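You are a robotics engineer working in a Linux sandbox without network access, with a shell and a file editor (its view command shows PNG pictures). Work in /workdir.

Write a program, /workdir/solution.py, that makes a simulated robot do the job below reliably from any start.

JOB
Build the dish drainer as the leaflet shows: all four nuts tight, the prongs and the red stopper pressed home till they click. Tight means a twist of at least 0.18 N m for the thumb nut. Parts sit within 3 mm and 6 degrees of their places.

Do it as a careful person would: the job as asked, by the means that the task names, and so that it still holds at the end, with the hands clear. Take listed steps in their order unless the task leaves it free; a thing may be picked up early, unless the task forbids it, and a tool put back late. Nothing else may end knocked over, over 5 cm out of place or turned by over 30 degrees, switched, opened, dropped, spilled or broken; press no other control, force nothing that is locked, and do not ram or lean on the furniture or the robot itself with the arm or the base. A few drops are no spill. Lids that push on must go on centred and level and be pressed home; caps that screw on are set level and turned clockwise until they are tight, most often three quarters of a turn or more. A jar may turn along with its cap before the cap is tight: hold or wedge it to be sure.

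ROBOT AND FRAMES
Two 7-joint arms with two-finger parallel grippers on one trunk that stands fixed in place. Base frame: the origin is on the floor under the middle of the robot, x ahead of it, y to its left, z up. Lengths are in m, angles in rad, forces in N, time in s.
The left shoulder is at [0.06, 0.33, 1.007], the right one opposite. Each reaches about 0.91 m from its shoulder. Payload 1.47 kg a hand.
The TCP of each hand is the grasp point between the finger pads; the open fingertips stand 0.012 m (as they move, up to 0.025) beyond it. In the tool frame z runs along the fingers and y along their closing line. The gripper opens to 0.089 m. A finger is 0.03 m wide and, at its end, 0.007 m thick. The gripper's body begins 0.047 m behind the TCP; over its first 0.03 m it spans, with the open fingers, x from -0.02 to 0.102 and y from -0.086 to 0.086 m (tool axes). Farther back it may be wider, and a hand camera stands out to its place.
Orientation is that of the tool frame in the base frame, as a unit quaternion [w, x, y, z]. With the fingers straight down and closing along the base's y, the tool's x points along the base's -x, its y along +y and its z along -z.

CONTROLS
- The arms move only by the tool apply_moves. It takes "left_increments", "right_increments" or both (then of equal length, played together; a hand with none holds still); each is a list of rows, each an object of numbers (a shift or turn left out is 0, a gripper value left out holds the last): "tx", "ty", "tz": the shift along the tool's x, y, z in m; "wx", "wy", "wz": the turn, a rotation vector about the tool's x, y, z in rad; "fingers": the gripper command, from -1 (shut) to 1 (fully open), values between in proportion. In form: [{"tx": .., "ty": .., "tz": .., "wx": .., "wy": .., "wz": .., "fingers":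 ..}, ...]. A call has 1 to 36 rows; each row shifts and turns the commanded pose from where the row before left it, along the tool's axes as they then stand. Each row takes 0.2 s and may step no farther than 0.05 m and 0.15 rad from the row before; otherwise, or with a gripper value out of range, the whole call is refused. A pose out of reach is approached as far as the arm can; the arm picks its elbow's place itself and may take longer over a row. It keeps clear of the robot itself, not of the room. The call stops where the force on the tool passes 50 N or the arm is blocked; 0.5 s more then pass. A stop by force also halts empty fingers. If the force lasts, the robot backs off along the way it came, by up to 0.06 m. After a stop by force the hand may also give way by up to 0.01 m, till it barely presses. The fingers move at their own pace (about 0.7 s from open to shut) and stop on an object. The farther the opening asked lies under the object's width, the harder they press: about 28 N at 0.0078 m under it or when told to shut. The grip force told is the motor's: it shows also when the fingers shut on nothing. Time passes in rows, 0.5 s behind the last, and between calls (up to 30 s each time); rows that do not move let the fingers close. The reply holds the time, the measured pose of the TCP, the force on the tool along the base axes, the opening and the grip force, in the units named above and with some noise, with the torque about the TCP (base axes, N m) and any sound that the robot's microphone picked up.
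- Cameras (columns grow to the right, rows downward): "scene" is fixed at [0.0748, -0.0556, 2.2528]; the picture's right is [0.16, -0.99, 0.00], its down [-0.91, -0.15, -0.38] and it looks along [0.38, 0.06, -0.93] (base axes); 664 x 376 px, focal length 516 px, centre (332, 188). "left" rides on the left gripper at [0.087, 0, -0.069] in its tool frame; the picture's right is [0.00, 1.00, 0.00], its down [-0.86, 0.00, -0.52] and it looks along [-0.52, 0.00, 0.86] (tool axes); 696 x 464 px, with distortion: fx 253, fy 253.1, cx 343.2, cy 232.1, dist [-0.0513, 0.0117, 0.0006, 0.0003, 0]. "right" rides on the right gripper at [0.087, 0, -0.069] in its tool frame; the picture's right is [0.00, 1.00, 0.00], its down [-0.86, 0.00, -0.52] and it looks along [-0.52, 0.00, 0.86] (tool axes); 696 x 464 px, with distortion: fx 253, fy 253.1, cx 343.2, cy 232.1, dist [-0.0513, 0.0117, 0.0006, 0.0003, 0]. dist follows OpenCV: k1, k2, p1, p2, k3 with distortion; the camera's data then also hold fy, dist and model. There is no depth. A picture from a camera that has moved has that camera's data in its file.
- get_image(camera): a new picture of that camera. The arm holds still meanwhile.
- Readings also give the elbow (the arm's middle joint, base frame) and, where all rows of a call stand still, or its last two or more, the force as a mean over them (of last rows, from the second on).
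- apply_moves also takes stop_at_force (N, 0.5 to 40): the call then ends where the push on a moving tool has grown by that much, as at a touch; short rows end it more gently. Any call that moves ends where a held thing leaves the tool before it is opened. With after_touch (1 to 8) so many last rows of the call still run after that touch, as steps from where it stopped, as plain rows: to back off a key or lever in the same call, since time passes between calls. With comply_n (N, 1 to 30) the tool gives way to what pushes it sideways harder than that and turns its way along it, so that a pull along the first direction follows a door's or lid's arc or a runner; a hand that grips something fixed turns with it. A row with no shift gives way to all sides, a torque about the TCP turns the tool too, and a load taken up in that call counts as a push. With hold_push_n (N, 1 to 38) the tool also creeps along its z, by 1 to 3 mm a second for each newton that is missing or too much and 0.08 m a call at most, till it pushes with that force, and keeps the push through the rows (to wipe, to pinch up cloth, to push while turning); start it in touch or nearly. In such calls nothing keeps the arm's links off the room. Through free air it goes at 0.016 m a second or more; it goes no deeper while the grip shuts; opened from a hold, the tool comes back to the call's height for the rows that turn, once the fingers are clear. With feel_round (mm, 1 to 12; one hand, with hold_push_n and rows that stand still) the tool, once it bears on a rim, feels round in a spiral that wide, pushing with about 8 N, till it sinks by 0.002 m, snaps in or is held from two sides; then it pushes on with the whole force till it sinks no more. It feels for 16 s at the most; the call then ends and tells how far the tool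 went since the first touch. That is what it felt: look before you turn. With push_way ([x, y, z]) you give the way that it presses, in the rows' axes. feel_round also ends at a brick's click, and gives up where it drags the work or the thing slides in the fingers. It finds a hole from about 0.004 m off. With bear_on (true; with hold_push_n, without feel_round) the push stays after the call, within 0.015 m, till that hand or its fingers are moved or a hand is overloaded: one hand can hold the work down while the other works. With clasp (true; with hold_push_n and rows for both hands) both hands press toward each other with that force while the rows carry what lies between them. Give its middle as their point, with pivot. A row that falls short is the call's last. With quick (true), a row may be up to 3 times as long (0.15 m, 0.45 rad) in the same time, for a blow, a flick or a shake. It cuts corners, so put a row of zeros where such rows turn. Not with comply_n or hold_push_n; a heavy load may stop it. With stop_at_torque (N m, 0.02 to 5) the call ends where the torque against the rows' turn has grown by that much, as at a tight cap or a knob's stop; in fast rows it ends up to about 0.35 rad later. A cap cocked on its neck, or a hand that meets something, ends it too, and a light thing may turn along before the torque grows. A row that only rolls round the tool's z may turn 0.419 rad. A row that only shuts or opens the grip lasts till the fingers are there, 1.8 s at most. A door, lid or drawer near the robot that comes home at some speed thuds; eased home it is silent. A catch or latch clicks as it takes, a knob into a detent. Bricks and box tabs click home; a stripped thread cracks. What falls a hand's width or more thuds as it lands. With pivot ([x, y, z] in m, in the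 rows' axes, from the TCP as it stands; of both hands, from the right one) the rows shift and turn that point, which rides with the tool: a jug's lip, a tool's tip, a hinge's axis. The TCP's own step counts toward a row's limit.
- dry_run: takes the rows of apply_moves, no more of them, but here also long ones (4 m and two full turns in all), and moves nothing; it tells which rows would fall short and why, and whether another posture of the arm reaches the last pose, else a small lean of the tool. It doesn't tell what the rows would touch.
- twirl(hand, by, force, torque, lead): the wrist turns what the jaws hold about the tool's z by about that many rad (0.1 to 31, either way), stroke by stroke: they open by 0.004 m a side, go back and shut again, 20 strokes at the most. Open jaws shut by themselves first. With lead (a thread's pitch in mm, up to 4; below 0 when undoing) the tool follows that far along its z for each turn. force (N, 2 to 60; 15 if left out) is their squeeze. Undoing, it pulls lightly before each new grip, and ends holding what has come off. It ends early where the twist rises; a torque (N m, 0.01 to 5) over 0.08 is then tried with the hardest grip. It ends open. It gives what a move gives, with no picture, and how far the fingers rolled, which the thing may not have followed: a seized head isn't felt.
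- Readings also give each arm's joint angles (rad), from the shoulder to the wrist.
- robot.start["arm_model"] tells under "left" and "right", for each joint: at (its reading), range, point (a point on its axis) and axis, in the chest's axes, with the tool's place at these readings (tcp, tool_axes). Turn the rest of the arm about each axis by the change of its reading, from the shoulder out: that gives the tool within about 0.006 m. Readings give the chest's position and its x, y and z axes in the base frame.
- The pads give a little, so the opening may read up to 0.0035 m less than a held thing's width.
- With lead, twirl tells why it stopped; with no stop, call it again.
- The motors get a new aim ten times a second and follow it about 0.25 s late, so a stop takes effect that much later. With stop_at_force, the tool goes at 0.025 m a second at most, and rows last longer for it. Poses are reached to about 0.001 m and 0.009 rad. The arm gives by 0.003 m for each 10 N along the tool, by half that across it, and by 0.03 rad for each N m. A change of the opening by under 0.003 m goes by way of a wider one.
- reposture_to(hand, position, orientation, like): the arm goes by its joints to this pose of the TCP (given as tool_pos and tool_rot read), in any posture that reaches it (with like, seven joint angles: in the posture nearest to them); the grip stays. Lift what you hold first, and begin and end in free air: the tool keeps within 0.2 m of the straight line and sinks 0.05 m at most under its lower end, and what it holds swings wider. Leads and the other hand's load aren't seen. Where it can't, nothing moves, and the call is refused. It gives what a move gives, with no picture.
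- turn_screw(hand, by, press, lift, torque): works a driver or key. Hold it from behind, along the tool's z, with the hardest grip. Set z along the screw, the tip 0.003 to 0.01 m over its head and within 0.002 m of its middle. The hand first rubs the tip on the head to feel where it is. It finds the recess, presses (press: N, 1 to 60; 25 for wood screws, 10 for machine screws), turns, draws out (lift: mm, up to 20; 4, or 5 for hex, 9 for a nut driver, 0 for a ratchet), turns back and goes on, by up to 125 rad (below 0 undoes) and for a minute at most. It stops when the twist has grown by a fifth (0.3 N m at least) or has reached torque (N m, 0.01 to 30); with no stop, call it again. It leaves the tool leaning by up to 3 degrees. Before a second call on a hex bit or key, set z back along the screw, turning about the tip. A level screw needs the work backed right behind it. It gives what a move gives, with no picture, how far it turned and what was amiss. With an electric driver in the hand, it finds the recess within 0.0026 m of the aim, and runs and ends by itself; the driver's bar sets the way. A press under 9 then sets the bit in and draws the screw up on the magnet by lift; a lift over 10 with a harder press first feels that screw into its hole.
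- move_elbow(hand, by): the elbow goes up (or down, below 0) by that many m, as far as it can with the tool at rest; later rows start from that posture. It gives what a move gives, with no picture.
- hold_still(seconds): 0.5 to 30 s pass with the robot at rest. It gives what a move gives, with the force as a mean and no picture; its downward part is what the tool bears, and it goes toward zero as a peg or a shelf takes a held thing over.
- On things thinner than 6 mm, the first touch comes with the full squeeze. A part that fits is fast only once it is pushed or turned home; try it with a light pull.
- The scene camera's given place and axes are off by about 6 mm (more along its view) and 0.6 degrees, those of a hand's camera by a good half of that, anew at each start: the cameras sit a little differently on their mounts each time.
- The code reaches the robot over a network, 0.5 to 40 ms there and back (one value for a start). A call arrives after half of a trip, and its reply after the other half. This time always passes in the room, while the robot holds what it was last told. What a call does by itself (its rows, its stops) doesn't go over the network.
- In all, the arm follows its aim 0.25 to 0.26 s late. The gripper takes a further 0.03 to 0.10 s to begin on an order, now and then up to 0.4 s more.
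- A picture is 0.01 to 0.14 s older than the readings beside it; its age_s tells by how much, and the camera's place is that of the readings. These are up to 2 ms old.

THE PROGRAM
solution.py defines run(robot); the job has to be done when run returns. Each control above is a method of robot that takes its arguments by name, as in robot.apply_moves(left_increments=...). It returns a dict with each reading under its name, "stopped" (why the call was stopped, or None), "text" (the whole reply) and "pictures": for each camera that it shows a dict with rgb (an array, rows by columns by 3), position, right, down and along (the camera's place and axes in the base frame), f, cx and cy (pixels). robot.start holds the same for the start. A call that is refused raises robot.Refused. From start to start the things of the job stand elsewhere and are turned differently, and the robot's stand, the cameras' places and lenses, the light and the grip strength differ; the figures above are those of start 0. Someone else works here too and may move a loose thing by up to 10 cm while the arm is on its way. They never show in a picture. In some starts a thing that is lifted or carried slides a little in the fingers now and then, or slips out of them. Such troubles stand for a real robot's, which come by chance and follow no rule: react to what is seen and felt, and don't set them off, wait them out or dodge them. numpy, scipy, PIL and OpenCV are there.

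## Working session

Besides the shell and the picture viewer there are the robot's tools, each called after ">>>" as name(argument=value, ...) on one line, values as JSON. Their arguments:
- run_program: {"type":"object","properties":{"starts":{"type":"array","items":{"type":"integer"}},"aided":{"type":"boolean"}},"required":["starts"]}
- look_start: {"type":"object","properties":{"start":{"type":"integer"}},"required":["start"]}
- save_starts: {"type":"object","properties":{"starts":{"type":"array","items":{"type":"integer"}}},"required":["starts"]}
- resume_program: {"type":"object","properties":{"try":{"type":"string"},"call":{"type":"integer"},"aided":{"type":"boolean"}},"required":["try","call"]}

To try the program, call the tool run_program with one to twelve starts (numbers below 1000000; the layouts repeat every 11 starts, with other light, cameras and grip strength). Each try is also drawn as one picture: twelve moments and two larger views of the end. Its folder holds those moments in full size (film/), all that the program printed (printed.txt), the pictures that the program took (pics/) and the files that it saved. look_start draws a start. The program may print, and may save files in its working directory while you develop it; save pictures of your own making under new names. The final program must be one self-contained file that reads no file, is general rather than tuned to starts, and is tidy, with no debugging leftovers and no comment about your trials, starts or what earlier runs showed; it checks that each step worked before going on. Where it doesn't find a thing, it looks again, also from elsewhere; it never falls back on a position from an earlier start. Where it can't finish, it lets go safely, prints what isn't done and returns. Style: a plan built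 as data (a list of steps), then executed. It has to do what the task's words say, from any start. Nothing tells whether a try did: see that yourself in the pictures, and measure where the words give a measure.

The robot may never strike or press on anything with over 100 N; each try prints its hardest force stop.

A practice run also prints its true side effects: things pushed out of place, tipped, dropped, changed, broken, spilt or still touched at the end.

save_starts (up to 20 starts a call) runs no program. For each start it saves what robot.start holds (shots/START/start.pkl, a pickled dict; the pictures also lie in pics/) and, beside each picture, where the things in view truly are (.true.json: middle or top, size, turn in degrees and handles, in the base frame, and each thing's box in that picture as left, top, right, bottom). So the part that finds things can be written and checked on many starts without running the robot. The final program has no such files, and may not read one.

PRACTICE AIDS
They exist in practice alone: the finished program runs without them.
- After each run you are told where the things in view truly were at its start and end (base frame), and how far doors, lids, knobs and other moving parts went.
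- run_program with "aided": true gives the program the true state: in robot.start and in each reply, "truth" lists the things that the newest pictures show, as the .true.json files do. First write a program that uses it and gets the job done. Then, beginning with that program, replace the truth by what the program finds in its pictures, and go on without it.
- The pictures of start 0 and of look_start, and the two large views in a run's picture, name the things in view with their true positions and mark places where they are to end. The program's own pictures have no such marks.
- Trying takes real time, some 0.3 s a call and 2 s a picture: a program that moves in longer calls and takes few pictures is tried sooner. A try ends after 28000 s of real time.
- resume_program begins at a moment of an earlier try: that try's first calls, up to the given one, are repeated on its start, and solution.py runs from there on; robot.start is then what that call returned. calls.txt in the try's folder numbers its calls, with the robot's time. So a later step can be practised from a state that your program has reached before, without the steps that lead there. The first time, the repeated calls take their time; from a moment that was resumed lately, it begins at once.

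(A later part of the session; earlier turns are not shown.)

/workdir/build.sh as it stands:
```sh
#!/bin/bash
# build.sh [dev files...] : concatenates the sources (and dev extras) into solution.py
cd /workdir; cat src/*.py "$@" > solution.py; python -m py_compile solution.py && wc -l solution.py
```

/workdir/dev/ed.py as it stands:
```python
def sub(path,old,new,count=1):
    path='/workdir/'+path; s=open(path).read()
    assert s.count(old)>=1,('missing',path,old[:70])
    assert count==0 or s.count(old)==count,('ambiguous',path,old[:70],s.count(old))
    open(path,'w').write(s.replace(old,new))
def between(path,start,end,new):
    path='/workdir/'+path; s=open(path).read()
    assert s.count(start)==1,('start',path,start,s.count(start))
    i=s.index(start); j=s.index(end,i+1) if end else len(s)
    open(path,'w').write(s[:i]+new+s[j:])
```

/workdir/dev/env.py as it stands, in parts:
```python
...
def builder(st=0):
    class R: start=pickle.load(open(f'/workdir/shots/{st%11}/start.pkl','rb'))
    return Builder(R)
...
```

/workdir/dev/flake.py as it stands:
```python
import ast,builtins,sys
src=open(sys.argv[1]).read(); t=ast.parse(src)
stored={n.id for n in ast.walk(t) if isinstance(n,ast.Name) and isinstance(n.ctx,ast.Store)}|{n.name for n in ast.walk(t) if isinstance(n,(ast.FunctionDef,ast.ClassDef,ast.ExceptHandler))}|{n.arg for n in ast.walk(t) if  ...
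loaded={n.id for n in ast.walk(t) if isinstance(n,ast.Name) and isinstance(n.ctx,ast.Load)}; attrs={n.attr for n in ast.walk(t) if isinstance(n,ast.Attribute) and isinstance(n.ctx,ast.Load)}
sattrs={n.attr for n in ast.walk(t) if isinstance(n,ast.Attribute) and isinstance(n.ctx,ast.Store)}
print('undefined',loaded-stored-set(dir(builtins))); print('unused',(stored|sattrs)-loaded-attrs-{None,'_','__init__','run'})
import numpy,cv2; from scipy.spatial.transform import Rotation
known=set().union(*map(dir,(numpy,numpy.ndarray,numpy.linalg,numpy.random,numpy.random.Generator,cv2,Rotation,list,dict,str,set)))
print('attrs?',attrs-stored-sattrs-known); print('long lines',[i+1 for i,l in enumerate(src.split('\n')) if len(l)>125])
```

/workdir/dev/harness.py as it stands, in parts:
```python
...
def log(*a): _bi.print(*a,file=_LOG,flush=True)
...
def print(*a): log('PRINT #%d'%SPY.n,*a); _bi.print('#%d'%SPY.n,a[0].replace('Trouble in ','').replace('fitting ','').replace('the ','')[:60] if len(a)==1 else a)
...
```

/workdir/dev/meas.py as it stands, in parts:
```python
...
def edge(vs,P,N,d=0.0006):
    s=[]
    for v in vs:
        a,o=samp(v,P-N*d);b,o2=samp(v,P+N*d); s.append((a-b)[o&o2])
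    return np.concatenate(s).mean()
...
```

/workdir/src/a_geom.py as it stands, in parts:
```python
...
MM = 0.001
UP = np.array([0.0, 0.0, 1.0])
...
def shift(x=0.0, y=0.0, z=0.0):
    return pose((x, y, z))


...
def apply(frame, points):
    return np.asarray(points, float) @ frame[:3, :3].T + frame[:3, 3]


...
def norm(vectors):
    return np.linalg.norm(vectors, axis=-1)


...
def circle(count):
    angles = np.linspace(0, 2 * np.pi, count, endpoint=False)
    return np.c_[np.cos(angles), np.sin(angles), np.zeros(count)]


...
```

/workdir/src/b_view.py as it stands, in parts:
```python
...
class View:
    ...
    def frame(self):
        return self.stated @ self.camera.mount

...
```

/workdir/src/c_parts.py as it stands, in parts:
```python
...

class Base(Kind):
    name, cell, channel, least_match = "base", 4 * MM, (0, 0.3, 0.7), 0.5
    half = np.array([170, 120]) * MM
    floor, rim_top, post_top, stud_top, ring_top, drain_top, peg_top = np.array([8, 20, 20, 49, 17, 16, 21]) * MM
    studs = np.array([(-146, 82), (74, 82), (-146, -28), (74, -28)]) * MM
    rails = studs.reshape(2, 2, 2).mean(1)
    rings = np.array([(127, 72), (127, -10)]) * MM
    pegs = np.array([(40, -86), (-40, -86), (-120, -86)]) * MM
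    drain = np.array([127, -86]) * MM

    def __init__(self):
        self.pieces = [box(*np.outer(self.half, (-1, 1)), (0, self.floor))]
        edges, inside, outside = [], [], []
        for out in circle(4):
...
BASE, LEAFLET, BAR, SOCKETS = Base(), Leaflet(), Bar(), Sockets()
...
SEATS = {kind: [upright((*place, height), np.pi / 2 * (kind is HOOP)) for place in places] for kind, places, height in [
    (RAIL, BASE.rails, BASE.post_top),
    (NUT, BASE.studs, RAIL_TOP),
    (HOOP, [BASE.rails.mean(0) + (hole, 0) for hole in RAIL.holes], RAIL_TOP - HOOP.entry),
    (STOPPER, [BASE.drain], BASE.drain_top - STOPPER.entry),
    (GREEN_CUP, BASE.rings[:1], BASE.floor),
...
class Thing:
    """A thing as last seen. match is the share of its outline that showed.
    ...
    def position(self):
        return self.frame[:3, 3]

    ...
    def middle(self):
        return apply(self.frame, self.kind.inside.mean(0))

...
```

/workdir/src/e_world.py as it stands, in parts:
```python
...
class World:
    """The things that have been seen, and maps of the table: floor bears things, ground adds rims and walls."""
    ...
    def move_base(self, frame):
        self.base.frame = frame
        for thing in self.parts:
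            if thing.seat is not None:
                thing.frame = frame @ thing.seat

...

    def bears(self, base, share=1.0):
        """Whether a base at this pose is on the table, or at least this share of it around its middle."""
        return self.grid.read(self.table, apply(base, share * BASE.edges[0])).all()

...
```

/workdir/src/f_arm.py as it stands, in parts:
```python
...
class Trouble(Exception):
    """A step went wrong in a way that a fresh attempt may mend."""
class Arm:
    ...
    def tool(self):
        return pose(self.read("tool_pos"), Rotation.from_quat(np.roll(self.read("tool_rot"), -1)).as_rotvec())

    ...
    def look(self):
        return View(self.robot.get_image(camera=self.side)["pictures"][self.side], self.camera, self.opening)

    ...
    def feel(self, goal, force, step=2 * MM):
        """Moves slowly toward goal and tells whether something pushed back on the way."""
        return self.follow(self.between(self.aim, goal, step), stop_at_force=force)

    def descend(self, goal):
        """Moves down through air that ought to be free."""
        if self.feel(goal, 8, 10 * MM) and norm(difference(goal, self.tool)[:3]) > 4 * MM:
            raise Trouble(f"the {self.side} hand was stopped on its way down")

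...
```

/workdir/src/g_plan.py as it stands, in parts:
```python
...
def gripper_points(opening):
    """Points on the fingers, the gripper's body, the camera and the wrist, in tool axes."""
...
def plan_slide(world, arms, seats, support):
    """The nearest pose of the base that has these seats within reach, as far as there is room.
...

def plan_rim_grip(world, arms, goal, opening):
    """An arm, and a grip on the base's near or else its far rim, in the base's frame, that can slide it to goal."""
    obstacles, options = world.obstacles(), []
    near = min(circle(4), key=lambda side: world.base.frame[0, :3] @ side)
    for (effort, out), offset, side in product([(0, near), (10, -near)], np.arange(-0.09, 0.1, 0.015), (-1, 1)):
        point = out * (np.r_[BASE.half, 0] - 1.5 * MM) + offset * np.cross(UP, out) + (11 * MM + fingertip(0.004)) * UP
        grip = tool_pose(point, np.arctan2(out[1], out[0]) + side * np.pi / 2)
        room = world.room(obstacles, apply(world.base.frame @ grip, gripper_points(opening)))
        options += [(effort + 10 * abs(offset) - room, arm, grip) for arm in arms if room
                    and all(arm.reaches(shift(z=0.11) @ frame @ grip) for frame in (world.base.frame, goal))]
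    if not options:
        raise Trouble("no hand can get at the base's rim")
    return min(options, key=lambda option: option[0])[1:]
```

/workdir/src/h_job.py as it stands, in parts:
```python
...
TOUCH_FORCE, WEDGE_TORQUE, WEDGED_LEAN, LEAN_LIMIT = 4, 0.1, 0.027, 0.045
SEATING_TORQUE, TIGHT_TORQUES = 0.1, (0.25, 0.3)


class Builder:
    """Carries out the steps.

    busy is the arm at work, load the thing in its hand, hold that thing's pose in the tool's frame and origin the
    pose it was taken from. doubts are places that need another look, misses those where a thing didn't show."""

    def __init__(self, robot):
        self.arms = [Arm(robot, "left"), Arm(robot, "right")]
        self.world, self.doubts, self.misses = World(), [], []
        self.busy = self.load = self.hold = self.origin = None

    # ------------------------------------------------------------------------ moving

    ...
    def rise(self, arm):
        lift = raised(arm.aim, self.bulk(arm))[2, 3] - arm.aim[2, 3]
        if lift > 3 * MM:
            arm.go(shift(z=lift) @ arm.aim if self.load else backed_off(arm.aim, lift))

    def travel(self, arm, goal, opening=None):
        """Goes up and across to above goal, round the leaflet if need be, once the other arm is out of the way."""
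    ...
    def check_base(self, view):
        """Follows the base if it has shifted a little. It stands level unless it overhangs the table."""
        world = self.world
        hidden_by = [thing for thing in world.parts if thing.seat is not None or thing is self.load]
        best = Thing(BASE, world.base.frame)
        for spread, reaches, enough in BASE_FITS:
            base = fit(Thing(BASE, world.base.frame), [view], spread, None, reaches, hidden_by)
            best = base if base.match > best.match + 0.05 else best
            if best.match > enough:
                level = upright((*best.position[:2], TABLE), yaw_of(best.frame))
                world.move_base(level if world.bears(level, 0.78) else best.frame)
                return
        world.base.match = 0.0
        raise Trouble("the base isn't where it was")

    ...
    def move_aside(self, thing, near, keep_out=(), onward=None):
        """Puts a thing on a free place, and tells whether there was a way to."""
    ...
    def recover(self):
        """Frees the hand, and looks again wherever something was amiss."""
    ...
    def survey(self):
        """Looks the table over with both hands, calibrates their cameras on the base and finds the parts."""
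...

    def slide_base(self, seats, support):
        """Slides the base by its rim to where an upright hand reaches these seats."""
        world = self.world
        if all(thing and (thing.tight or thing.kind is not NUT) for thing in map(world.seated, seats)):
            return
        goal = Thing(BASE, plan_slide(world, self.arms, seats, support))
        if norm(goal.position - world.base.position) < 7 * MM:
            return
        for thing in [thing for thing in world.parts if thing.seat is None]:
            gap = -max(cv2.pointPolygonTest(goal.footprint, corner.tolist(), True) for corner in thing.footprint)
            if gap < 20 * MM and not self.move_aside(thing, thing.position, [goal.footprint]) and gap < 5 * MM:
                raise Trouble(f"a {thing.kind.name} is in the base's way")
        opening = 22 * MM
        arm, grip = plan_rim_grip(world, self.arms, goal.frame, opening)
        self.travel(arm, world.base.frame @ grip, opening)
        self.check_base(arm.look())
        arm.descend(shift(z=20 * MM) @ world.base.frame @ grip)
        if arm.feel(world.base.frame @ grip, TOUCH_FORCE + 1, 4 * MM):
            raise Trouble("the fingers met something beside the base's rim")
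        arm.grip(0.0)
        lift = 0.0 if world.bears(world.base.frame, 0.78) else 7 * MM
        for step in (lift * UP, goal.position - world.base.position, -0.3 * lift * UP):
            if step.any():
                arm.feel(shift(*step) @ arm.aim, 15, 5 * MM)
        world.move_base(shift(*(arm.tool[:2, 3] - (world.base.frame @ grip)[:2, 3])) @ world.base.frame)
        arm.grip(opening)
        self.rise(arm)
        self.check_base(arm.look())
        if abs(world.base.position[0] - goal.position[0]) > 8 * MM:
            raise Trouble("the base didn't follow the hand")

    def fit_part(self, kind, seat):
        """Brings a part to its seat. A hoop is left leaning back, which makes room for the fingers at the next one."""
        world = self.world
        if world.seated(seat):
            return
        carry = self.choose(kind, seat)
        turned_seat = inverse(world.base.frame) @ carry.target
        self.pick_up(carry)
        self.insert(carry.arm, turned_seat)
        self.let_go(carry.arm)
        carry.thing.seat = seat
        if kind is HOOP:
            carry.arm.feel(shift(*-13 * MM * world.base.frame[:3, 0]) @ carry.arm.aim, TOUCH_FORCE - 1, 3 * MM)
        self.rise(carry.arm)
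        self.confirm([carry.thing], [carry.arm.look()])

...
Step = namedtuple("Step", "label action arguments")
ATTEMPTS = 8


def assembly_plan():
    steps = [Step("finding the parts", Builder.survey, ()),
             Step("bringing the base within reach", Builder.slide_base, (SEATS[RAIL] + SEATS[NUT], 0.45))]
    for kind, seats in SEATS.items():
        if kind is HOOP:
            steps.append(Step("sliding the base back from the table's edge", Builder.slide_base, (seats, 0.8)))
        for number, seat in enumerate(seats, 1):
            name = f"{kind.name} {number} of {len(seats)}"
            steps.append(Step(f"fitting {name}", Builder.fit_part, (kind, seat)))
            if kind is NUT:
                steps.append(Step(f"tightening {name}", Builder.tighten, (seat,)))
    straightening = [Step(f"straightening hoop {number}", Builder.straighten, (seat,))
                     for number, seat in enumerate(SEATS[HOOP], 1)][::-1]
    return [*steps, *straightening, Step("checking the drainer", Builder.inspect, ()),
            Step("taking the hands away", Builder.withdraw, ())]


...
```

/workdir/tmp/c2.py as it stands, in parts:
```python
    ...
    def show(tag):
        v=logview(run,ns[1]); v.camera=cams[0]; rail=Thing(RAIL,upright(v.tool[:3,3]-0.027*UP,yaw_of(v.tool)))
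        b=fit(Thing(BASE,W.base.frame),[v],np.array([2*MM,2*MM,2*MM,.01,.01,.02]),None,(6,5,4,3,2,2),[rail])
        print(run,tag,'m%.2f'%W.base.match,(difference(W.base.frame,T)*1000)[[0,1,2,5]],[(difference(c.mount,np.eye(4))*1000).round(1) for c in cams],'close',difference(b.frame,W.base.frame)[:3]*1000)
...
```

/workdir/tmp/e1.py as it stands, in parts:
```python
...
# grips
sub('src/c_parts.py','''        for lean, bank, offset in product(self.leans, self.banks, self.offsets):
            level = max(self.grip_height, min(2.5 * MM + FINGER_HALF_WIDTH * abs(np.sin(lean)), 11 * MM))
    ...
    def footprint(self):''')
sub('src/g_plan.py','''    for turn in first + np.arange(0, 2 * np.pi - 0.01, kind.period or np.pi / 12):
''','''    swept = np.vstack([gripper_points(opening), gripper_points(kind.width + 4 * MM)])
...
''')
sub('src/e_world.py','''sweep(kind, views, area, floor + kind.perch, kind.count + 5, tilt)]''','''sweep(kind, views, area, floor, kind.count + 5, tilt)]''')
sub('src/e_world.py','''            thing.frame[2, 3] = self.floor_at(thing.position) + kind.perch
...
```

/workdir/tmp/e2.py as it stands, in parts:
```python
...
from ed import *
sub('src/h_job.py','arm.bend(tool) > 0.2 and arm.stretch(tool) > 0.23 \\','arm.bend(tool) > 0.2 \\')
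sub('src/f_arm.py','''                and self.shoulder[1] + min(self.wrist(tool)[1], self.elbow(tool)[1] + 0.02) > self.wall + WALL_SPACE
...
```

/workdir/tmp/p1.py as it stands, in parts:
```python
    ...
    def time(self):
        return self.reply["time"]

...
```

```bash
cd /workdir/dev; python - <<'E'
from ed import *
sub('src/c_parts.py','''class Base(Kind):
    name, cell, channel, least_match = "base", 4 * MM, (0, 0.3, 0.7), 0.5
    half = np.array([170, 120]) * MM
''','''class Base(Kind):
    """It stands level while the share stance of it is on the table. Beyond that, its near end drops by up to sag."""

    name, cell, channel, least_match = "base", 4 * MM, (0, 0.3, 0.7), 0.5
    half, stance, sag = np.array([170, 120]) * MM, 0.8, 8 * MM
''')
sub('src/h_job.py','world.bears(level, 0.78)','world.bears(level)')
sub('src/h_job.py',' It stands level unless it overhangs the table.','')
sub('src/e_world.py','''    def bears(self, base, share=1.0):
        """Whether a base at this pose is on the table, or at least this share of it around its middle."""''','''    def bears(self, base, share=BASE.stance):
        """Whether this share of a base at this pose, reckoned from its middle, is on the table."""''')
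sub('src/g_plan.py','def plan_rim_grip(world, arms, goal, opening):','def plan_rim_grip(world, arms, start, goal, opening):')
sub('src/g_plan.py','''    """An arm, and a grip on the base's near or else its far rim, in the base's frame, that can slide it to goal."""''','''    """An arm, and a grip on the base's near or else far rim in its own frame, to slide it from start to goal."""''')
sub('src/g_plan.py','near = min(circle(4), key=lambda side: world.base.frame[0, :3] @ side)','near = min(circle(4), key=lambda side: start[0, :3] @ side)')
sub('src/g_plan.py','apply(world.base.frame @ grip, gripper_points(opening))','apply(start @ grip, gripper_points(opening))')
sub('src/g_plan.py','for frame in (world.base.frame, goal))]','for frame in (start, goal))]')
sub('src/h_job.py','(seats, 0.8)))','(seats, BASE.stance)))')
sub('src/h_job.py',"sliding the base back from the table's edge","placing the base for the hoops")
between('src/h_job.py','    def slide_base(self','    def fit_part(self','''    def slide_base(self, seats, support):
        """Slides the base by its rim to where an upright hand reaches these seats, unless it keeps sticking."""
        world, opening = self.world, 22 * MM
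        done = all(thing and (thing.tight or thing.kind is not NUT) for thing in map(world.seated, seats))
        if done or self.stalls == STALLS:
            return
        goal = Thing(BASE, plan_slide(world, self.arms, seats, support))
        if norm(goal.position - world.base.position) < 7 * MM:
            return
        for thing in [thing for thing in world.parts if thing.seat is None]:
            gap = -max(cv2.pointPolygonTest(goal.footprint, corner.tolist(), True) for corner in thing.footprint)
            if gap < 20 * MM and not self.move_aside(thing, thing.position, [goal.footprint]) and gap < 5 * MM:
                raise Trouble(f"a {thing.kind.name} is in the base's way")
        lift = 0.0 if world.bears(world.base.frame) else BASE.sag
        arm, grip = plan_rim_grip(world, self.arms, shift(z=lift / 2) @ world.base.frame, goal.frame, opening)
        self.travel(arm, world.base.frame @ grip, opening)
        self.check_base(arm.look())
        arm.descend(shift(z=20 * MM) @ world.base.frame @ grip)
        if arm.feel(world.base.frame @ grip, TOUCH_FORCE + 1, 4 * MM):
            raise Trouble("the fingers met something beside the base's rim")
        arm.grip(0.0)
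        for step in filter(any, (lift * UP, (goal.position - world.base.position) * [1, 1, 0], -lift / 3 * UP)):
            arm.feel(shift(*step) @ arm.aim, 15, 5 * MM)
        world.move_base(shift(*(arm.tool[:2, 3] - (world.base.frame @ grip)[:2, 3])) @ world.base.frame)
        arm.grip(opening)
        self.rise(arm)
        self.check_base(arm.look())
        if abs(world.base.position[0] - goal.position[0]) > 8 * MM:
            self.stalls += 1
            raise Trouble("the base didn't follow the hand")

''')
sub('src/h_job.py','''    pose it was taken from. doubts are places that need another look, misses those where a thing didn't show."""''','''    pose it was taken from. doubts are places that need another look, misses those where a thing didn't show, and
    stalls counts the slides at which the base stuck."""''')
sub('src/h_job.py','self.world, self.doubts, self.misses = World(), [], []','self.world, self.doubts, self.misses, self.stalls = World(), [], [], 0')
sub('src/h_job.py','SEATING_TORQUE, TIGHT_TORQUES = 0.1, (0.25, 0.3)\n','SEATING_TORQUE, TIGHT_TORQUES = 0.1, (0.25, 0.3)\nSTALLS = 3\n')
E
cat > x5.py <<'E'

# ---- experiment: slides only
_oor=out_of_reach; EXTRA=[0]
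def out_of_reach(arms,base,seats): return _oor(arms,shift(x=EXTRA[0])@base,seats)
def _run(robot):
    B=Builder(robot); B.survey()
    def do(f,*a):
        for _ in range(3):
            try: B.recover(); return f(*a)
            except Trouble as t: print(str(t))
    for n,e in enumerate((0,0.048,0,0.005,0.015,0.048)):
        if n==2:
            for s in SEATS[RAIL]: do(B.fit_part,RAIL,s)
        for x,a in ((e,(SEATS[RAIL]+SEATS[NUT],0.45)),(0,(SEATS[HOOP],BASE.stance))):
            EXTRA[0]=x; B.stalls=0; do(B.slide_base,*a); log('SLID',e,B.world.base.position*1000,[(t['centre'],t['yaw'],t['tilt']) for t in SPY.truth if 'base' in t['name']])
E
cd ..; ./build.sh dev/harness.py dev/x5.py
```

```text
2041 solution.py
```

>>> run_program(starts=[220], aided=true)

```text
start 220: the program ran to its end; ended at 520 s after 332 calls; force stops 0; side effects: none; picture: runs/028_start220/film.png
truly, at the start (base frame, m): drainer base middle [0.584, -0.036, 0.764], turned -177.0 degrees; beech rail middle [0.595, 0.25, 0.752], turned 0.0 degrees; beech rail middle [0.595, 0.305, 0.752], turned 0.0 degrees; plate hoop middle [0.67, -0.217, 0.791], turned -90.0 degrees; plate hoop middle [0.67, -0.254, 0.791], turned -90.0 degrees; plate hoop middle [0.67, -0.292, 0.791], turned -90.0 degrees; plate hoop middle [0.67, -0.33, 0.791], turned -90.0 degrees; plate hoop middle [0.67, -0.368, 0.791], turned -90.0 degrees; plate hoop middle [0.67, -0.406, 0.791], turned -90.0 degrees; cutlery cup middle [0.538, -0.287, 0.788], turned -19.0 degrees; cutlery cup middle [0.69, -0.469, 0.784], turned 4.0 degrees; thumb nut middle [0.575, 0.15, 0.748], turned -174.0 degrees; thumb nut middle [0.884, 0.334, 0.748], turned 58.0 degrees; thumb nut middle [0.513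, 0.131, 0.748], turned -117.0 degrees; thumb nut middle [0.453, 0.158, 0.748], turned 57.0 degrees; glass prong middle [0.507, 0.532, 0.783], turned 154.0 degrees
truly, at the end (base frame, m): drainer base middle [0.581, -0.032, 0.764], turned -176.0 degrees; beech rail middle [0.615, -0.002, 0.768], turned 4.0 degrees; beech rail middle [0.622, -0.111, 0.768], turned 4.0 degrees; plate hoop middle [0.67, -0.216, 0.791], turned -90.0 degrees; plate hoop middle [0.67, -0.254, 0.791], turned -90.0 degrees; plate hoop middle [0.67, -0.292, 0.791], turned -90.0 degrees; plate hoop middle [0.67, -0.33, 0.791], turned -90.0 degrees; plate hoop middle [0.67, -0.368, 0.791], turned -90.0 degrees; plate hoop middle [0.67, -0.406, 0.791], turned -90.0 degrees; cutlery cup middle [0.538, -0.287, 0.788], turned -19.0 degrees; cutlery cup middle [0.69, -0.469, 0.784], turned 4.0 degrees; thumb nut middle [0.575, 0.15, 0.748], turned -174.0 degrees; thumb nut middle [0.884, 0.334, 0.748], turned 58.0 degrees; thumb nut middle [0.513, 0.131, 0.748], turned -117.0 degrees; thumb nut middle [0.453, 0.158, 0.748], turned 57.0 degrees; glass prong middle [0.421, 0.335, 0.783], turned -124.0 degrees
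#130 load slipped out of fingers
#134 base isn't where it was
#179 base didn't follow hand
```

```bash
cd /workdir; L=runs/028_start220/log.txt; grep -E "SLID|PRINT|force': 15|check_base" $L | sed -e 's/ j \[[^]]*\]//' | cut -c1-150
```

```text
  fit check_base base m0.78 [-0.5 -0.4  0.   0.   0.  -1.4] [583.8 -35.6 740. ]
  fit check_base base m0.79 [-0.3 -0.8 -0.5 -2.3 -1.9 -1. ] [583.9 -35.9 739.5]
   #119 l apply 11 t 193.8 [361.6  17.2 776.5] F [5.3, 0.7, 0.1] Tz 0.4 w 3.8 26.8 {'stop_at_force': 15}  
  fit check_base base m0.80 [-0.2  1.4  0.   0.   0.  14.9] [532.7 -32.7 740. ]
  fit check_base base m0.81 [-0.1  1.3 -0.3 -2.1 -2.2 16.2] [532.9 -32.8 739.7]
SLID 0 [532.7 -32.7 740. ] [([0.533, -0.032, 0.764], -176.0, 0)]
  fit check_base base m0.84 [0.1 0.1 0.  0.  0.  1. ] [532.8 -32.5 740. ]
   #128 l apply 2 t 206.3 [362.   17.7 783.2] F [2.4, -1.3, -4.9] Tz -0.13 w 3.9 26.5 {'stop_at_force': 15}  
   #129 l apply 10 t 208.9 [411.7  18.  784.8] F [-0.1, 0.1, -0.4] Tz 0.04 w 0.1 22.6 {'stop_at_force': 15}  
   #130 l apply 1 t 209.6 [411.4  18.  784.6] F [-0.2, 1.3, -0.4] Tz -0.02 w 0.1 22.8 {'stop_at_force': 15} STOP stopped in row 1 (left hand): the hel
PRINT #130 the load slipped out of the fingers
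  fit check_base base m0.25 [  1.3  -2.1   0.    0.    0.  -12.2] [534.1 -34.7 740. ]
  fit check_base base m0.30 [  2.5  -2.4   0.1   2.1   2.8 -16.4] [535.3 -35.  740.1]
  fit check_base base m0.28 [  3.6  -2.6   0.    0.    0.  -14.6] [536.5 -35.1 740. ]
PRINT #134 the base isn't where it was
  fit check_base base m0.83 [-0.1 -0.4  0.   0.   0.  -0.9] [567.6 -33.5 740. ]
   #176 l apply 4 t 274.4 [398.3  17.5 777.2] F [2.5, -0.4, 0.2] Tz -0.13 w 4.0 26.0 {'stop_at_force': 15} STOP stopped in row 3 (left hand): the forc
  fit check_base base m0.86 [-1.2 -0.3  0.   0.   0.  -1.2] [568.5 -33.8 740. ]
PRINT #179 the base didn't follow the hand
SLID 0 [568.5 -33.8 740. ] [([0.569, -0.034, 0.764], -177.0, 0)]
  fit check_base base m0.85 [1.  0.7 0.  0.  0.  0.5] [569.5 -33.1 740. ]
   #189 r apply 18 t 298.0 [310.6  16.8 773.2] F [2.8, -0.9, -0.8] Tz 0.13 w 4.3 26.7 {'stop_at_force': 15}  
  fit check_base base m0.64 [ 0.1  2.6  0.   0.   0.  11.2] [482.1 -31.8 740. ]
  fit check_base base m0.91 [  0.4   2.   -1.5  -0.7 -16.1  15.6] [482.3 -32.3 738.5]
SLID 0.048 [482.3 -32.3 738.5] [([0.482, -0.033, 0.763], -176.0, 1)]
  fit check_base base m0.88 [ 0.2  0.3  0.   0.  -0.  -0.6] [482.5 -32.1 738.5]
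   #198 r apply 2 t 310.9 [308.2  15.5 776.6] F [1.1, -0.1, -4.9] Tz -0.03 w 4.1 26.2 {'stop_at_force': 15}  
   #199 r apply 20 t 315.5 [407.7  17.  778.8] F [-2.6, -0.4, -4.1] Tz -0.23 w 4.1 26.1 {'stop_at_force': 15}  
   #200 r apply 1 t 316.2 [408.1  17.7 776.9] F [-2.8, -0.2, -4.4] Tz -0.47 w 4.1 26.2 {'stop_at_force': 15}  
  fit check_base base m0.67 [-0.1 -1.5  0.  -0.   0.  -2.9] [580.7 -32.4 738.5]
  fit check_base base m0.88 [-0.8 -0.8  2.2 -0.4 14.4 -5. ] [580.  -31.7 740.7]
SLID 0.048 [580.  -31.7 740. ] [([0.58, -0.033, 0.764], -177.0, 0)]
  fit check_base base m0.92 [-1.  -0.4  0.   0.   0.  -0. ] [579.  -32.2 740. ]
  fit check_base base m0.88 [0.2 0.1 0.  0.  0.  0.1] [579.2 -32.1 740. ]
  fit check_base base m0.95 [-0.3  0.   0.   0.   0.  -0.5] [578.9 -32.1 740. ]
  fit check_base base m0.89 [-0.1 -0.   0.   0.   0.  -1.9] [578.8 -32.1 740. ]
  fit check_base base m0.95 [-0.4 -0.   0.   0.   0.  -0.2] [578.4 -32.1 740. ]
  fit check_base base m0.89 [0.6 0.  0.  0.  0.  0.5] [579.  -32.1 740. ]
  fit check_base base m0.88 [ 0.4 -0.2  0.   0.   0.   0.6] [579.3 -32.2 740. ]
   #254 l apply 10 t 396.7 [364.1  19.7 777.2] F [3.5, -0.1, -0.3] Tz 0.33 w 4.0 26.8 {'stop_at_force': 15}  
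  fit check_base base m0.86 [-0.7  0.4  0.   0.   0.  10.1] [535.2 -29.6 740. ]
SLID 0 [535.2 -29.6 740. ] [([0.536, -0.03, 0.764], -176.0, 0)]
  fit check_base base m0.91 [ 0.5 -0.1  0.   0.   0.   0.7] [535.7 -29.7 740. ]
   #263 l apply 2 t 409.1 [361.5  19.5 782.8] F [0.9, -0.5, -4.5] Tz 0.08 w 3.7 26.0 {'stop_at_force': 15}  
   #264 l apply 9 t 411.4 [405.   20.  783.7] F [-3.1, 0.3, -4.9] Tz -0.29 w 3.7 26.2 {'stop_at_force': 15}  
   #265 l apply 1 t 412.1 [405.8  20.2 780.9] F [-2.9, -1.1, -5.2] Tz -0.54 w 3.7 25.5 {'stop_at_force': 15}  
  fit check_base base m0.85 [ -2.1  -3.2   0.    0.    0.  -13.8] [576.1 -30.9 740. ]
SLID 0 [576.1 -30.9 740. ] [([0.577, -0.031, 0.764], -177.0, 0)]
  fit check_base base m0.78 [ 0.1 -0.1  0.   0.   0.  -0.3] [576.2 -31.  740. ]
  fit check_base base m0.78 [ 0.1 -0.6 -0.1 -3.2 -0.8 -1.7] [576.2 -31.4 739.9]
   #274 l apply 11 t 426.5 [357.1  21.4 779.3] F [5.1, 0.2, 1.5] Tz 0.41 w 3.9 26.7 {'stop_at_force': 15}  
  fit check_base base m0.87 [ 0.2  0.7  0.   0.   0.  16.4] [529.  -28.2 740. ]
SLID 0.005 [529.  -28.2 740. ] [([0.529, -0.028, 0.764], -176.0, 0)]
  fit check_base base m0.87 [-0.1  0.   0.   0.   0.   1.4] [528.9 -28.2 740. ]
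   #283 l apply 2 t 439.2 [355.3  21.2 783.5] F [1.9, -0.9, -4.2] Tz -0.01 w 4.1 26.7 {'stop_at_force': 15}  
   #284 l apply 12 t 442.1 [410.1  22.1 784.9] F [-4.2, -0.3, -4.1] Tz -0.42 w 4.1 26.7 {'stop_at_force': 15}  
   #285 l apply 1 t 442.9 [410.5  21.9 782.7] F [-1.5, -0.4, -4.9] Tz -0.43 w 4.1 26.6 {'stop_at_force': 15}  
  fit check_base base m0.85 [ -1.9  -3.9   0.    0.    0.  -14.6] [581.1 -29.2 740. ]
SLID 0.005 [581.1 -29.2 740. ] [([0.582, -0.03, 0.764], -177.0, 0)]
  fit check_base base m0.86 [0.2 0.  0.  0.  0.  0.9] [581.3 -29.2 740. ]
   #294 l apply 14 t 457.9 [343.7  23.5 776.4] F [1.8, 0.7, -0.2] Tz 0.37 w 4.1 26.0 {'stop_at_force': 15}  
  fit check_base base m0.74 [-0.2 -0.1  0.   0.   0.  10.4] [515.3 -26.2 740. ]
  fit check_base base m0.88 [  0.2  -0.9  -1.5  -3.4 -12.9  13.8] [515.8 -27.  738.5]
SLID 0.015 [515.8 -27.  738.5] [([0.516, -0.027, 0.763], -176.0, 1)]
  fit check_base base m0.86 [-0.  0.  0. -0. -0. -0.] [515.8 -26.9 738.5]
   #303 l apply 2 t 470.4 [343.5  23.7 780.8] F [1.7, -0.6, -5.4] Tz 0.09 w 4.0 26.4 {'stop_at_force': 15}  
   #304 l apply 14 t 473.7 [407.2  22.  780.1] F [-3.3, 0.3, -3.5] Tz -0.38 w 4.0 26.6 {'stop_at_force': 15}  
   #305 l apply 1 t 474.4 [407.3  22.  778.6] F [-2.2, -0.7, -4.3] Tz -0.35 w 4.0 26.0 {'stop_at_force': 15}  
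  fit check_base base m0.73 [ -1.3  -5.6   0.    0.   -0.  -10.3] [579.  -30.9 738.5]
  fit check_base base m0.83 [ -2.   -5.6   1.2  -2.1  10.8 -14.3] [578.3 -30.9 739.7]
SLID 0.015 [578.3 -30.9 740. ] [([0.579, -0.031, 0.764], -177.0, 0)]
  fit check_base base m0.86 [0.7 1.  0.  0.  0.  0.7] [579.  -29.9 740. ]
   #318 r apply 20 t 498.7 [307.5  19.7 772.5] F [3.6, -0.1, 0.5] Tz 0.3 w 4.1 26.4 {'stop_at_force': 15}  
  fit check_base base m0.65 [ 0.2  1.   0.   0.   0.  11.8] [479.6 -28.8 740. ]
  fit check_base base m0.87 [  0.8  -0.1  -1.6  -5.3 -16.1  17.1] [480.2 -29.9 738.4]
SLID 0.048 [480.2 -29.9 738.4] [([0.48, -0.031, 0.763], -176.0, 1)]
  fit check_base base m0.88 [ 0.2 -0.1  0.   0.   0.  -0.2] [480.4 -30.  738.4]
   #327 r apply 2 t 511.4 [303.4  17.1 775.8] F [2.9, -0.5, -4.7] Tz -0.08 w 4.1 26.2 {'stop_at_force': 15}  
   #328 r apply 21 t 516.1 [408.5  19.2 775.7] F [-3.6, -0.7, -5.8] Tz -0.36 w 4.1 26.6 {'stop_at_force': 15}  
   #329 r apply 1 t 516.9 [409.   19.  774.8] F [-4.6, 0.4, -3.3] Tz -0.3 w 4.1 26.2 {'stop_at_force': 15}  
  fit check_base base m0.68 [-0.1 -3.4  0.  -0.  -0.  -2.7] [582.1 -31.2 738.4]
  fit check_base base m0.89 [-0.8 -3.1  1.5 -1.8 13.2 -6. ] [581.4 -30.8 739.9]
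SLID 0.048 [581.4 -30.8 740. ] [([0.581, -0.032, 0.764], -176.0, 0)]
```

```bash
cd /workdir/dev; python - <<'E'
from ed import *
sub('src/h_job.py','STALLS = 3\n','MOST_TUGS = 4\n')
sub('src/h_job.py','stalls counts the slides at which the base stuck.','tugs counts the attempts at each slide of the base.')
sub('src/h_job.py','self.misses, self.stalls = World(), [], [], 0','self.misses, self.tugs = World(), [], [], Counter()')
sub('src/h_job.py','if done or self.stalls == STALLS:','if done or self.tugs[support] == MOST_TUGS:')
sub('src/h_job.py','            self.stalls += 1\n','')
sub('src/h_job.py','        lift = 0.0 if world.bears(world.base.frame) else BASE.sag\n','        self.tugs[support] += 1\n        lift = 0.0 if world.bears(world.base.frame, 1.0) else BASE.sag\n')
sub('src/h_job.py','''        """Slides the base by its rim to where an upright hand reaches these seats, unless it keeps sticking."""''','''        """Slides the base by its rim to where an upright hand reaches these seats, unless it keeps sticking.

        An overhanging end is lifted a little, or it would catch on the table's edge."""''')
sub('src/h_job.py','(SEATS[RAIL] + SEATS[NUT], 0.45)','(SEATS[RAIL] + SEATS[NUT], LEAST_SUPPORT)')
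sub('src/h_job.py','ATTEMPTS = 8\n','ATTEMPTS, LEAST_SUPPORT = 8, 0.45\n')
E
cd ..; ./build.sh; python dev/flake.py solution.py; mkdir -p bak/c11; cp src/*.py bak/c11/; cp solution.py bak/solution_c11.py; diff bak/solution_c10.py solution.py; cd dev; (for s in 176,0.402,0,0 177,0.45,0,0 185,0.45,0,0 183,0.206,0,0; do echo $s; done) | OMP_NUM_THREADS=1 xargs -P 2 -n 1 python t30.py; python - <<'E'
from env import *
W=world('018_start176',0); B=builder(0)
for a in ((SEATS[RAIL]+SEATS[NUT],.45),(SEATS[HOOP],.8)):
    t=time.time(); plan_slide(W,B.arms,*a); print(time.time()-t)
E
```

```text
1937 solution.py
undefined set()
unused set()
attrs? {'Refused', 'get_image', 'arguments', 'apply_moves', 'label', 'reposture_to'}
long lines []
320c320
<     leans, banks, offsets, rises = (0.0, 0.15, -0.15, 0.3, -0.3, 0.45, -0.45, 0.6), (0.0,), (0.0,), (0.0,)
---
>     leans, banks, offsets, rises = (0.0, 0.15, -0.15, 0.3, -0.3, 0.45, -0.45, 0.6, 0.75), (0.0,), (0.0,), (0.0,)
338a339,340
>     """It stands level while the share stance of it is on the table. Beyond that, its near end drops by up to sag."""
> 
340c342
<     half = np.array([170, 120]) * MM
---
>     half, stance, sag = np.array([170, 120]) * MM, 0.8, 8 * MM
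872a875,878
>     def bears(self, base, share=BASE.stance):
>         """Whether this share of a base at this pose, reckoned from its middle, is on the table."""
>         return self.grid.read(self.table, apply(base, share * BASE.edges[0])).all()
> 
998a1005,1006
> 
> 
1349,1352c1357,1360
< def within_reach(arms, base, spare):
<     """Whether an upright hand reaches every stud and rail of a base at this pose."""
<     spots = apply(base, [(x, y, 0.11) for x, y in np.vstack([BASE.studs, BASE.rails])])
<     return all(any(arm.stretch(tool_pose(spot, 0)) < WRIST_FARTHEST - spare for arm in arms) for spot in spots)
---
> def out_of_reach(arms, base, seats):
>     """How many spots at and just beside these seats no upright hand reaches, on a base at this pose."""
>     spots = [apply(base, (*seat[:2, 3], 0.11)) + (x * MM, 0, 0) for seat in seats for x in (-10, -5, 0, 5, 10)]
>     return sum(not any(arm.reaches(tool_pose(spot, arm.bearing(tool_pose(spot, 0)))) for arm in arms) for spot in spots)
1355,1364c1363,1377
< def plan_drag(world, arms):
<     """Where the base has to stand to be within reach, as far as there is room."""
<     frame, rim = world.base.frame, BASE.edges[0]
<     while not within_reach(arms, frame, 6 * MM):
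<         nearer = shift(x=-5 * MM) @ frame
<         if world.grid.read(world.ground, apply(nearer, rim)).max() > TABLE + 1 * MM \
<                 or not world.grid.read(world.table, apply(nearer, 0.78 * rim)).all():
<             break
<         frame = nearer
<     return frame
---
> def plan_slide(world, arms, seats, support):
>     """The nearest pose of the base that has these seats within reach, as far as there is room.
> 
>     The base overhangs the table no more than that needs, and keeps the share support of its near half on it."""
>     heights, options = world.heights([world.base, *world.parts]), []
>     for way in (1, -1):
>         for distance in np.arange(0, 0.16, 5 * MM):
>             frame = shift(x=way * distance) @ world.base.frame
>             if distance and world.grid.read(heights, apply(frame, BASE.edges[0])).max() > TABLE + 1 * MM:
>                 break
>             overhangs = [not world.bears(frame, share) for share in np.linspace(support, 1, 25)]
>             options.append(((overhangs[0], out_of_reach(arms, frame, seats), sum(overhangs), distance), frame))
>             if not any(options[-1][0][:3]):
>                 break
>     return min(options, key=lambda option: option[0])[1]
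1367,1368c1380,1381
< def plan_rim_grip(world, arms, goal, opening):
<     """An arm, and a grip on the base's near rim in the base's frame, that can slide the base to goal."""
---
> def plan_rim_grip(world, arms, start, goal, opening):
>     """An arm, and a grip on the base's near or else far rim in its own frame, to slide it from start to goal."""
1370,1371c1383,1384
<     out = min(circle(4), key=lambda side: world.base.frame[0, :3] @ side)
<     for offset in np.arange(-0.09, 0.1, 0.015):
---
>     near = min(circle(4), key=lambda side: start[0, :3] @ side)
>     for (effort, out), offset, side in product([(0, near), (10, -near)], np.arange(-0.09, 0.1, 0.015), (-1, 1)):
1373,1377c1386,1389
<         for side in (-1, 1):
<             grip = tool_pose(point, np.arctan2(out[1], out[0]) + side * np.pi / 2)
<             room = world.room(obstacles, apply(world.base.frame @ grip, gripper_points(opening)))
<             options += [(10 * abs(offset) - room, arm, grip) for arm in arms if room
<                         and all(arm.reaches(shift(z=0.11) @ frame @ grip) for frame in (world.base.frame, goal))]
---
>         grip = tool_pose(point, np.arctan2(out[1], out[0]) + side * np.pi / 2)
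>         room = world.room(obstacles, apply(start @ grip, gripper_points(opening)))
>         options += [(effort + 10 * abs(offset) - room, arm, grip) for arm in arms if room
>                     and all(arm.reaches(shift(z=0.11) @ frame @ grip) for frame in (start, goal))]
1395a1408
> MOST_TUGS = 4
1402c1415,1416
<     pose it was taken from. doubts are places that need another look, misses those where a thing didn't show."""
---
>     pose it was taken from. doubts are places that need another look, misses those where a thing didn't show, and
>     tugs counts the attempts at each slide of the base."""
1406c1420
<         self.world, self.doubts, self.misses = World(), [], []
---
>         self.world, self.doubts, self.misses, self.tugs = World(), [], [], Counter()
1499c1513,1514
<                 world.move_base(upright((*best.position[:2], TABLE), yaw_of(best.frame)))
---
>                 level = upright((*best.position[:2], TABLE), yaw_of(best.frame))
>                 world.move_base(level if world.bears(level) else best.frame)
1611a1627,1632
>         def distance(other):
>             return norm(other.position - thing.position)
> 
>         def move_one(others):
>             return any(self.move_aside(other, other.position, [thing.position + 0.16 * circle(12)]) for other in others)
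> 
1613,1618c1634,1640
<         neighbours = [other for other in world.parts if other.seat is None and other.kind is not HOOP
<                       and 0 < norm(other.position - thing.position) < 0.2]
<         for other in neighbours:
<             if not thing.fallen and plan_carry(world, self.arms, thing, target, world.obstacles([thing, other])):
<                 return self.move_aside(other, other.position, [thing.position + 0.16 * circle(12)])
<         return thing.kind is not HOOP and self.move_aside(thing, (thing.position + (0.45, 0, 0)) / 2, onward=target)
---
>         neighbours = [other for other in sorted(world.parts, key=distance)
>                       if other.seat is None and other.kind is not HOOP and 0 < distance(other) < 0.2]
>         culprits = (other for other in neighbours if not thing.fallen
>                     and plan_carry(world, self.arms, thing, target, world.obstacles([thing, other])))
>         return (move_one(culprits)
>                 or thing.kind is not HOOP and self.move_aside(thing, (thing.position + (0.45, 0, 0)) / 2, onward=target)
>                 or move_one(neighbours))
1752,1756c1774,1780
<     def draw_near(self):
<         """Slides the base nearer by its rim if its far studs are out of an upright hand's reach."""
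<         world = self.world
<         if all(world.seated(seat) and world.seated(seat).tight for seat in SEATS[NUT]) \
<                 or within_reach(self.arms, world.base.frame, 2 * MM):
---
>     def slide_base(self, seats, support):
>         """Slides the base by its rim to where an upright hand reaches these seats, unless it keeps sticking.
> 
>         An overhanging end is lifted a little, or it would catch on the table's edge."""
>         world, opening = self.world, 22 * MM
>         done = all(thing and (thing.tight or thing.kind is not NUT) for thing in map(world.seated, seats))
>         if done or self.tugs[support] == MOST_TUGS:
1758,1759c1782,1783
<         goal = Thing(BASE, plan_drag(world, self.arms))
<         if norm(goal.position - world.base.position) < 4 * MM:
---
>         goal = Thing(BASE, plan_slide(world, self.arms, seats, support))
>         if norm(goal.position - world.base.position) < 7 * MM:
1762,1766c1786,1791
<             if max(cv2.pointPolygonTest(goal.footprint, corner.tolist(), True) for corner in thing.footprint) > -0.02:
<                 if not self.move_aside(thing, thing.position, [goal.footprint]):
<                     raise Trouble(f"a {thing.kind.name} is in the base's way")
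<         opening = 22 * MM
<         arm, grip = plan_rim_grip(world, self.arms, goal.frame, opening)
---
>             gap = -max(cv2.pointPolygonTest(goal.footprint, corner.tolist(), True) for corner in thing.footprint)
>             if gap < 20 * MM and not self.move_aside(thing, thing.position, [goal.footprint]) and gap < 5 * MM:
>                 raise Trouble(f"a {thing.kind.name} is in the base's way")
>         self.tugs[support] += 1
>         lift = 0.0 if world.bears(world.base.frame, 1.0) else BASE.sag
>         arm, grip = plan_rim_grip(world, self.arms, shift(z=lift / 2) @ world.base.frame, goal.frame, opening)
1773c1798,1799
<         arm.feel(shift(*goal.position - world.base.position) @ arm.aim, 15, 5 * MM)
---
>         for step in filter(any, (lift * UP, (goal.position - world.base.position) * [1, 1, 0], -lift / 3 * UP)):
>             arm.feel(shift(*step) @ arm.aim, 15, 5 * MM)
1778c1804
<         if world.base.position[0] > goal.position[0] + 8 * MM:
---
>         if abs(world.base.position[0] - goal.position[0]) > 8 * MM:
1874c1900
< ATTEMPTS = 8
---
> ATTEMPTS, LEAST_SUPPORT = 8, 0.45
1879c1905
<              Step("bringing the base within reach", Builder.draw_near, ())]
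---
>              Step("bringing the base within reach", Builder.slide_base, (SEATS[RAIL] + SEATS[NUT], LEAST_SUPPORT))]
1880a1907,1908
>         if kind is HOOP:
>             steps.append(Step("placing the base for the hoops", Builder.slide_base, (seats, BASE.stance)))
176,0.402,0,0 DRAG-55 rL1/2 rL1 nR0t9 nL0t9 nR1/2t9 nL3/6t9 DRAG50 hR0 hR1 hR1 hR1 hR1 hR1 sR0 gR0 pR0 pL0 pL0 pL0/1llllrr 12s
177,0.45,0,0 pR0 >55,-33 DRAG-80 rR3/3 rL0 nL1/2t9 nL3/6t9 nL1t9 nL2/4t9 hR1/1 hR2/1 hR2/1 hR2/1 hR2/1 hR2/1 sR0 gR1/4 pR0 pR0 pL0 pL2/6rrrrrr 14s
185,0.45,0,0 gR0 >55,-27 nL0 >55,42 nL0 >61,42 DRAG-85 rL1 rL1 nL0t9 nL1/1t9 nL0t9 nL0t9 hR1/3 hR3 hR3 hR2 hR2 hR2 sR2/1 gR0/1 pR0 pL0 pL0 pL0llllll 9s
183,0.206,0,0 rL1 rL1 nL0t9 nL0t9 nL0t9 nL2/-4t9 hR0 hR1 hR1 hR1 hR1 hR1 pR0/-2 >35,-43 sR8/-4 gR0/2 pR0 pL0 pL0/-2 pL2/-4llllll 12s
0.4508860111236572
0.0352480411529541
```

```bash
cd /workdir/dev; python - <<'E'
from ed import *
sub('src/g_plan.py','apply(frame, BASE.edges[0])).max()','apply(frame, 0.97 * BASE.edges[0])).max()')
E
cd ..; ./build.sh; python dev/flake.py solution.py; cp src/*.py bak/c11/; cp solution.py bak/solution_c11.py
```

```text
1937 solution.py
undefined set()
unused set()
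attrs? {'Refused', 'label', 'reposture_to', 'apply_moves', 'get_image', 'arguments'}
long lines []
```

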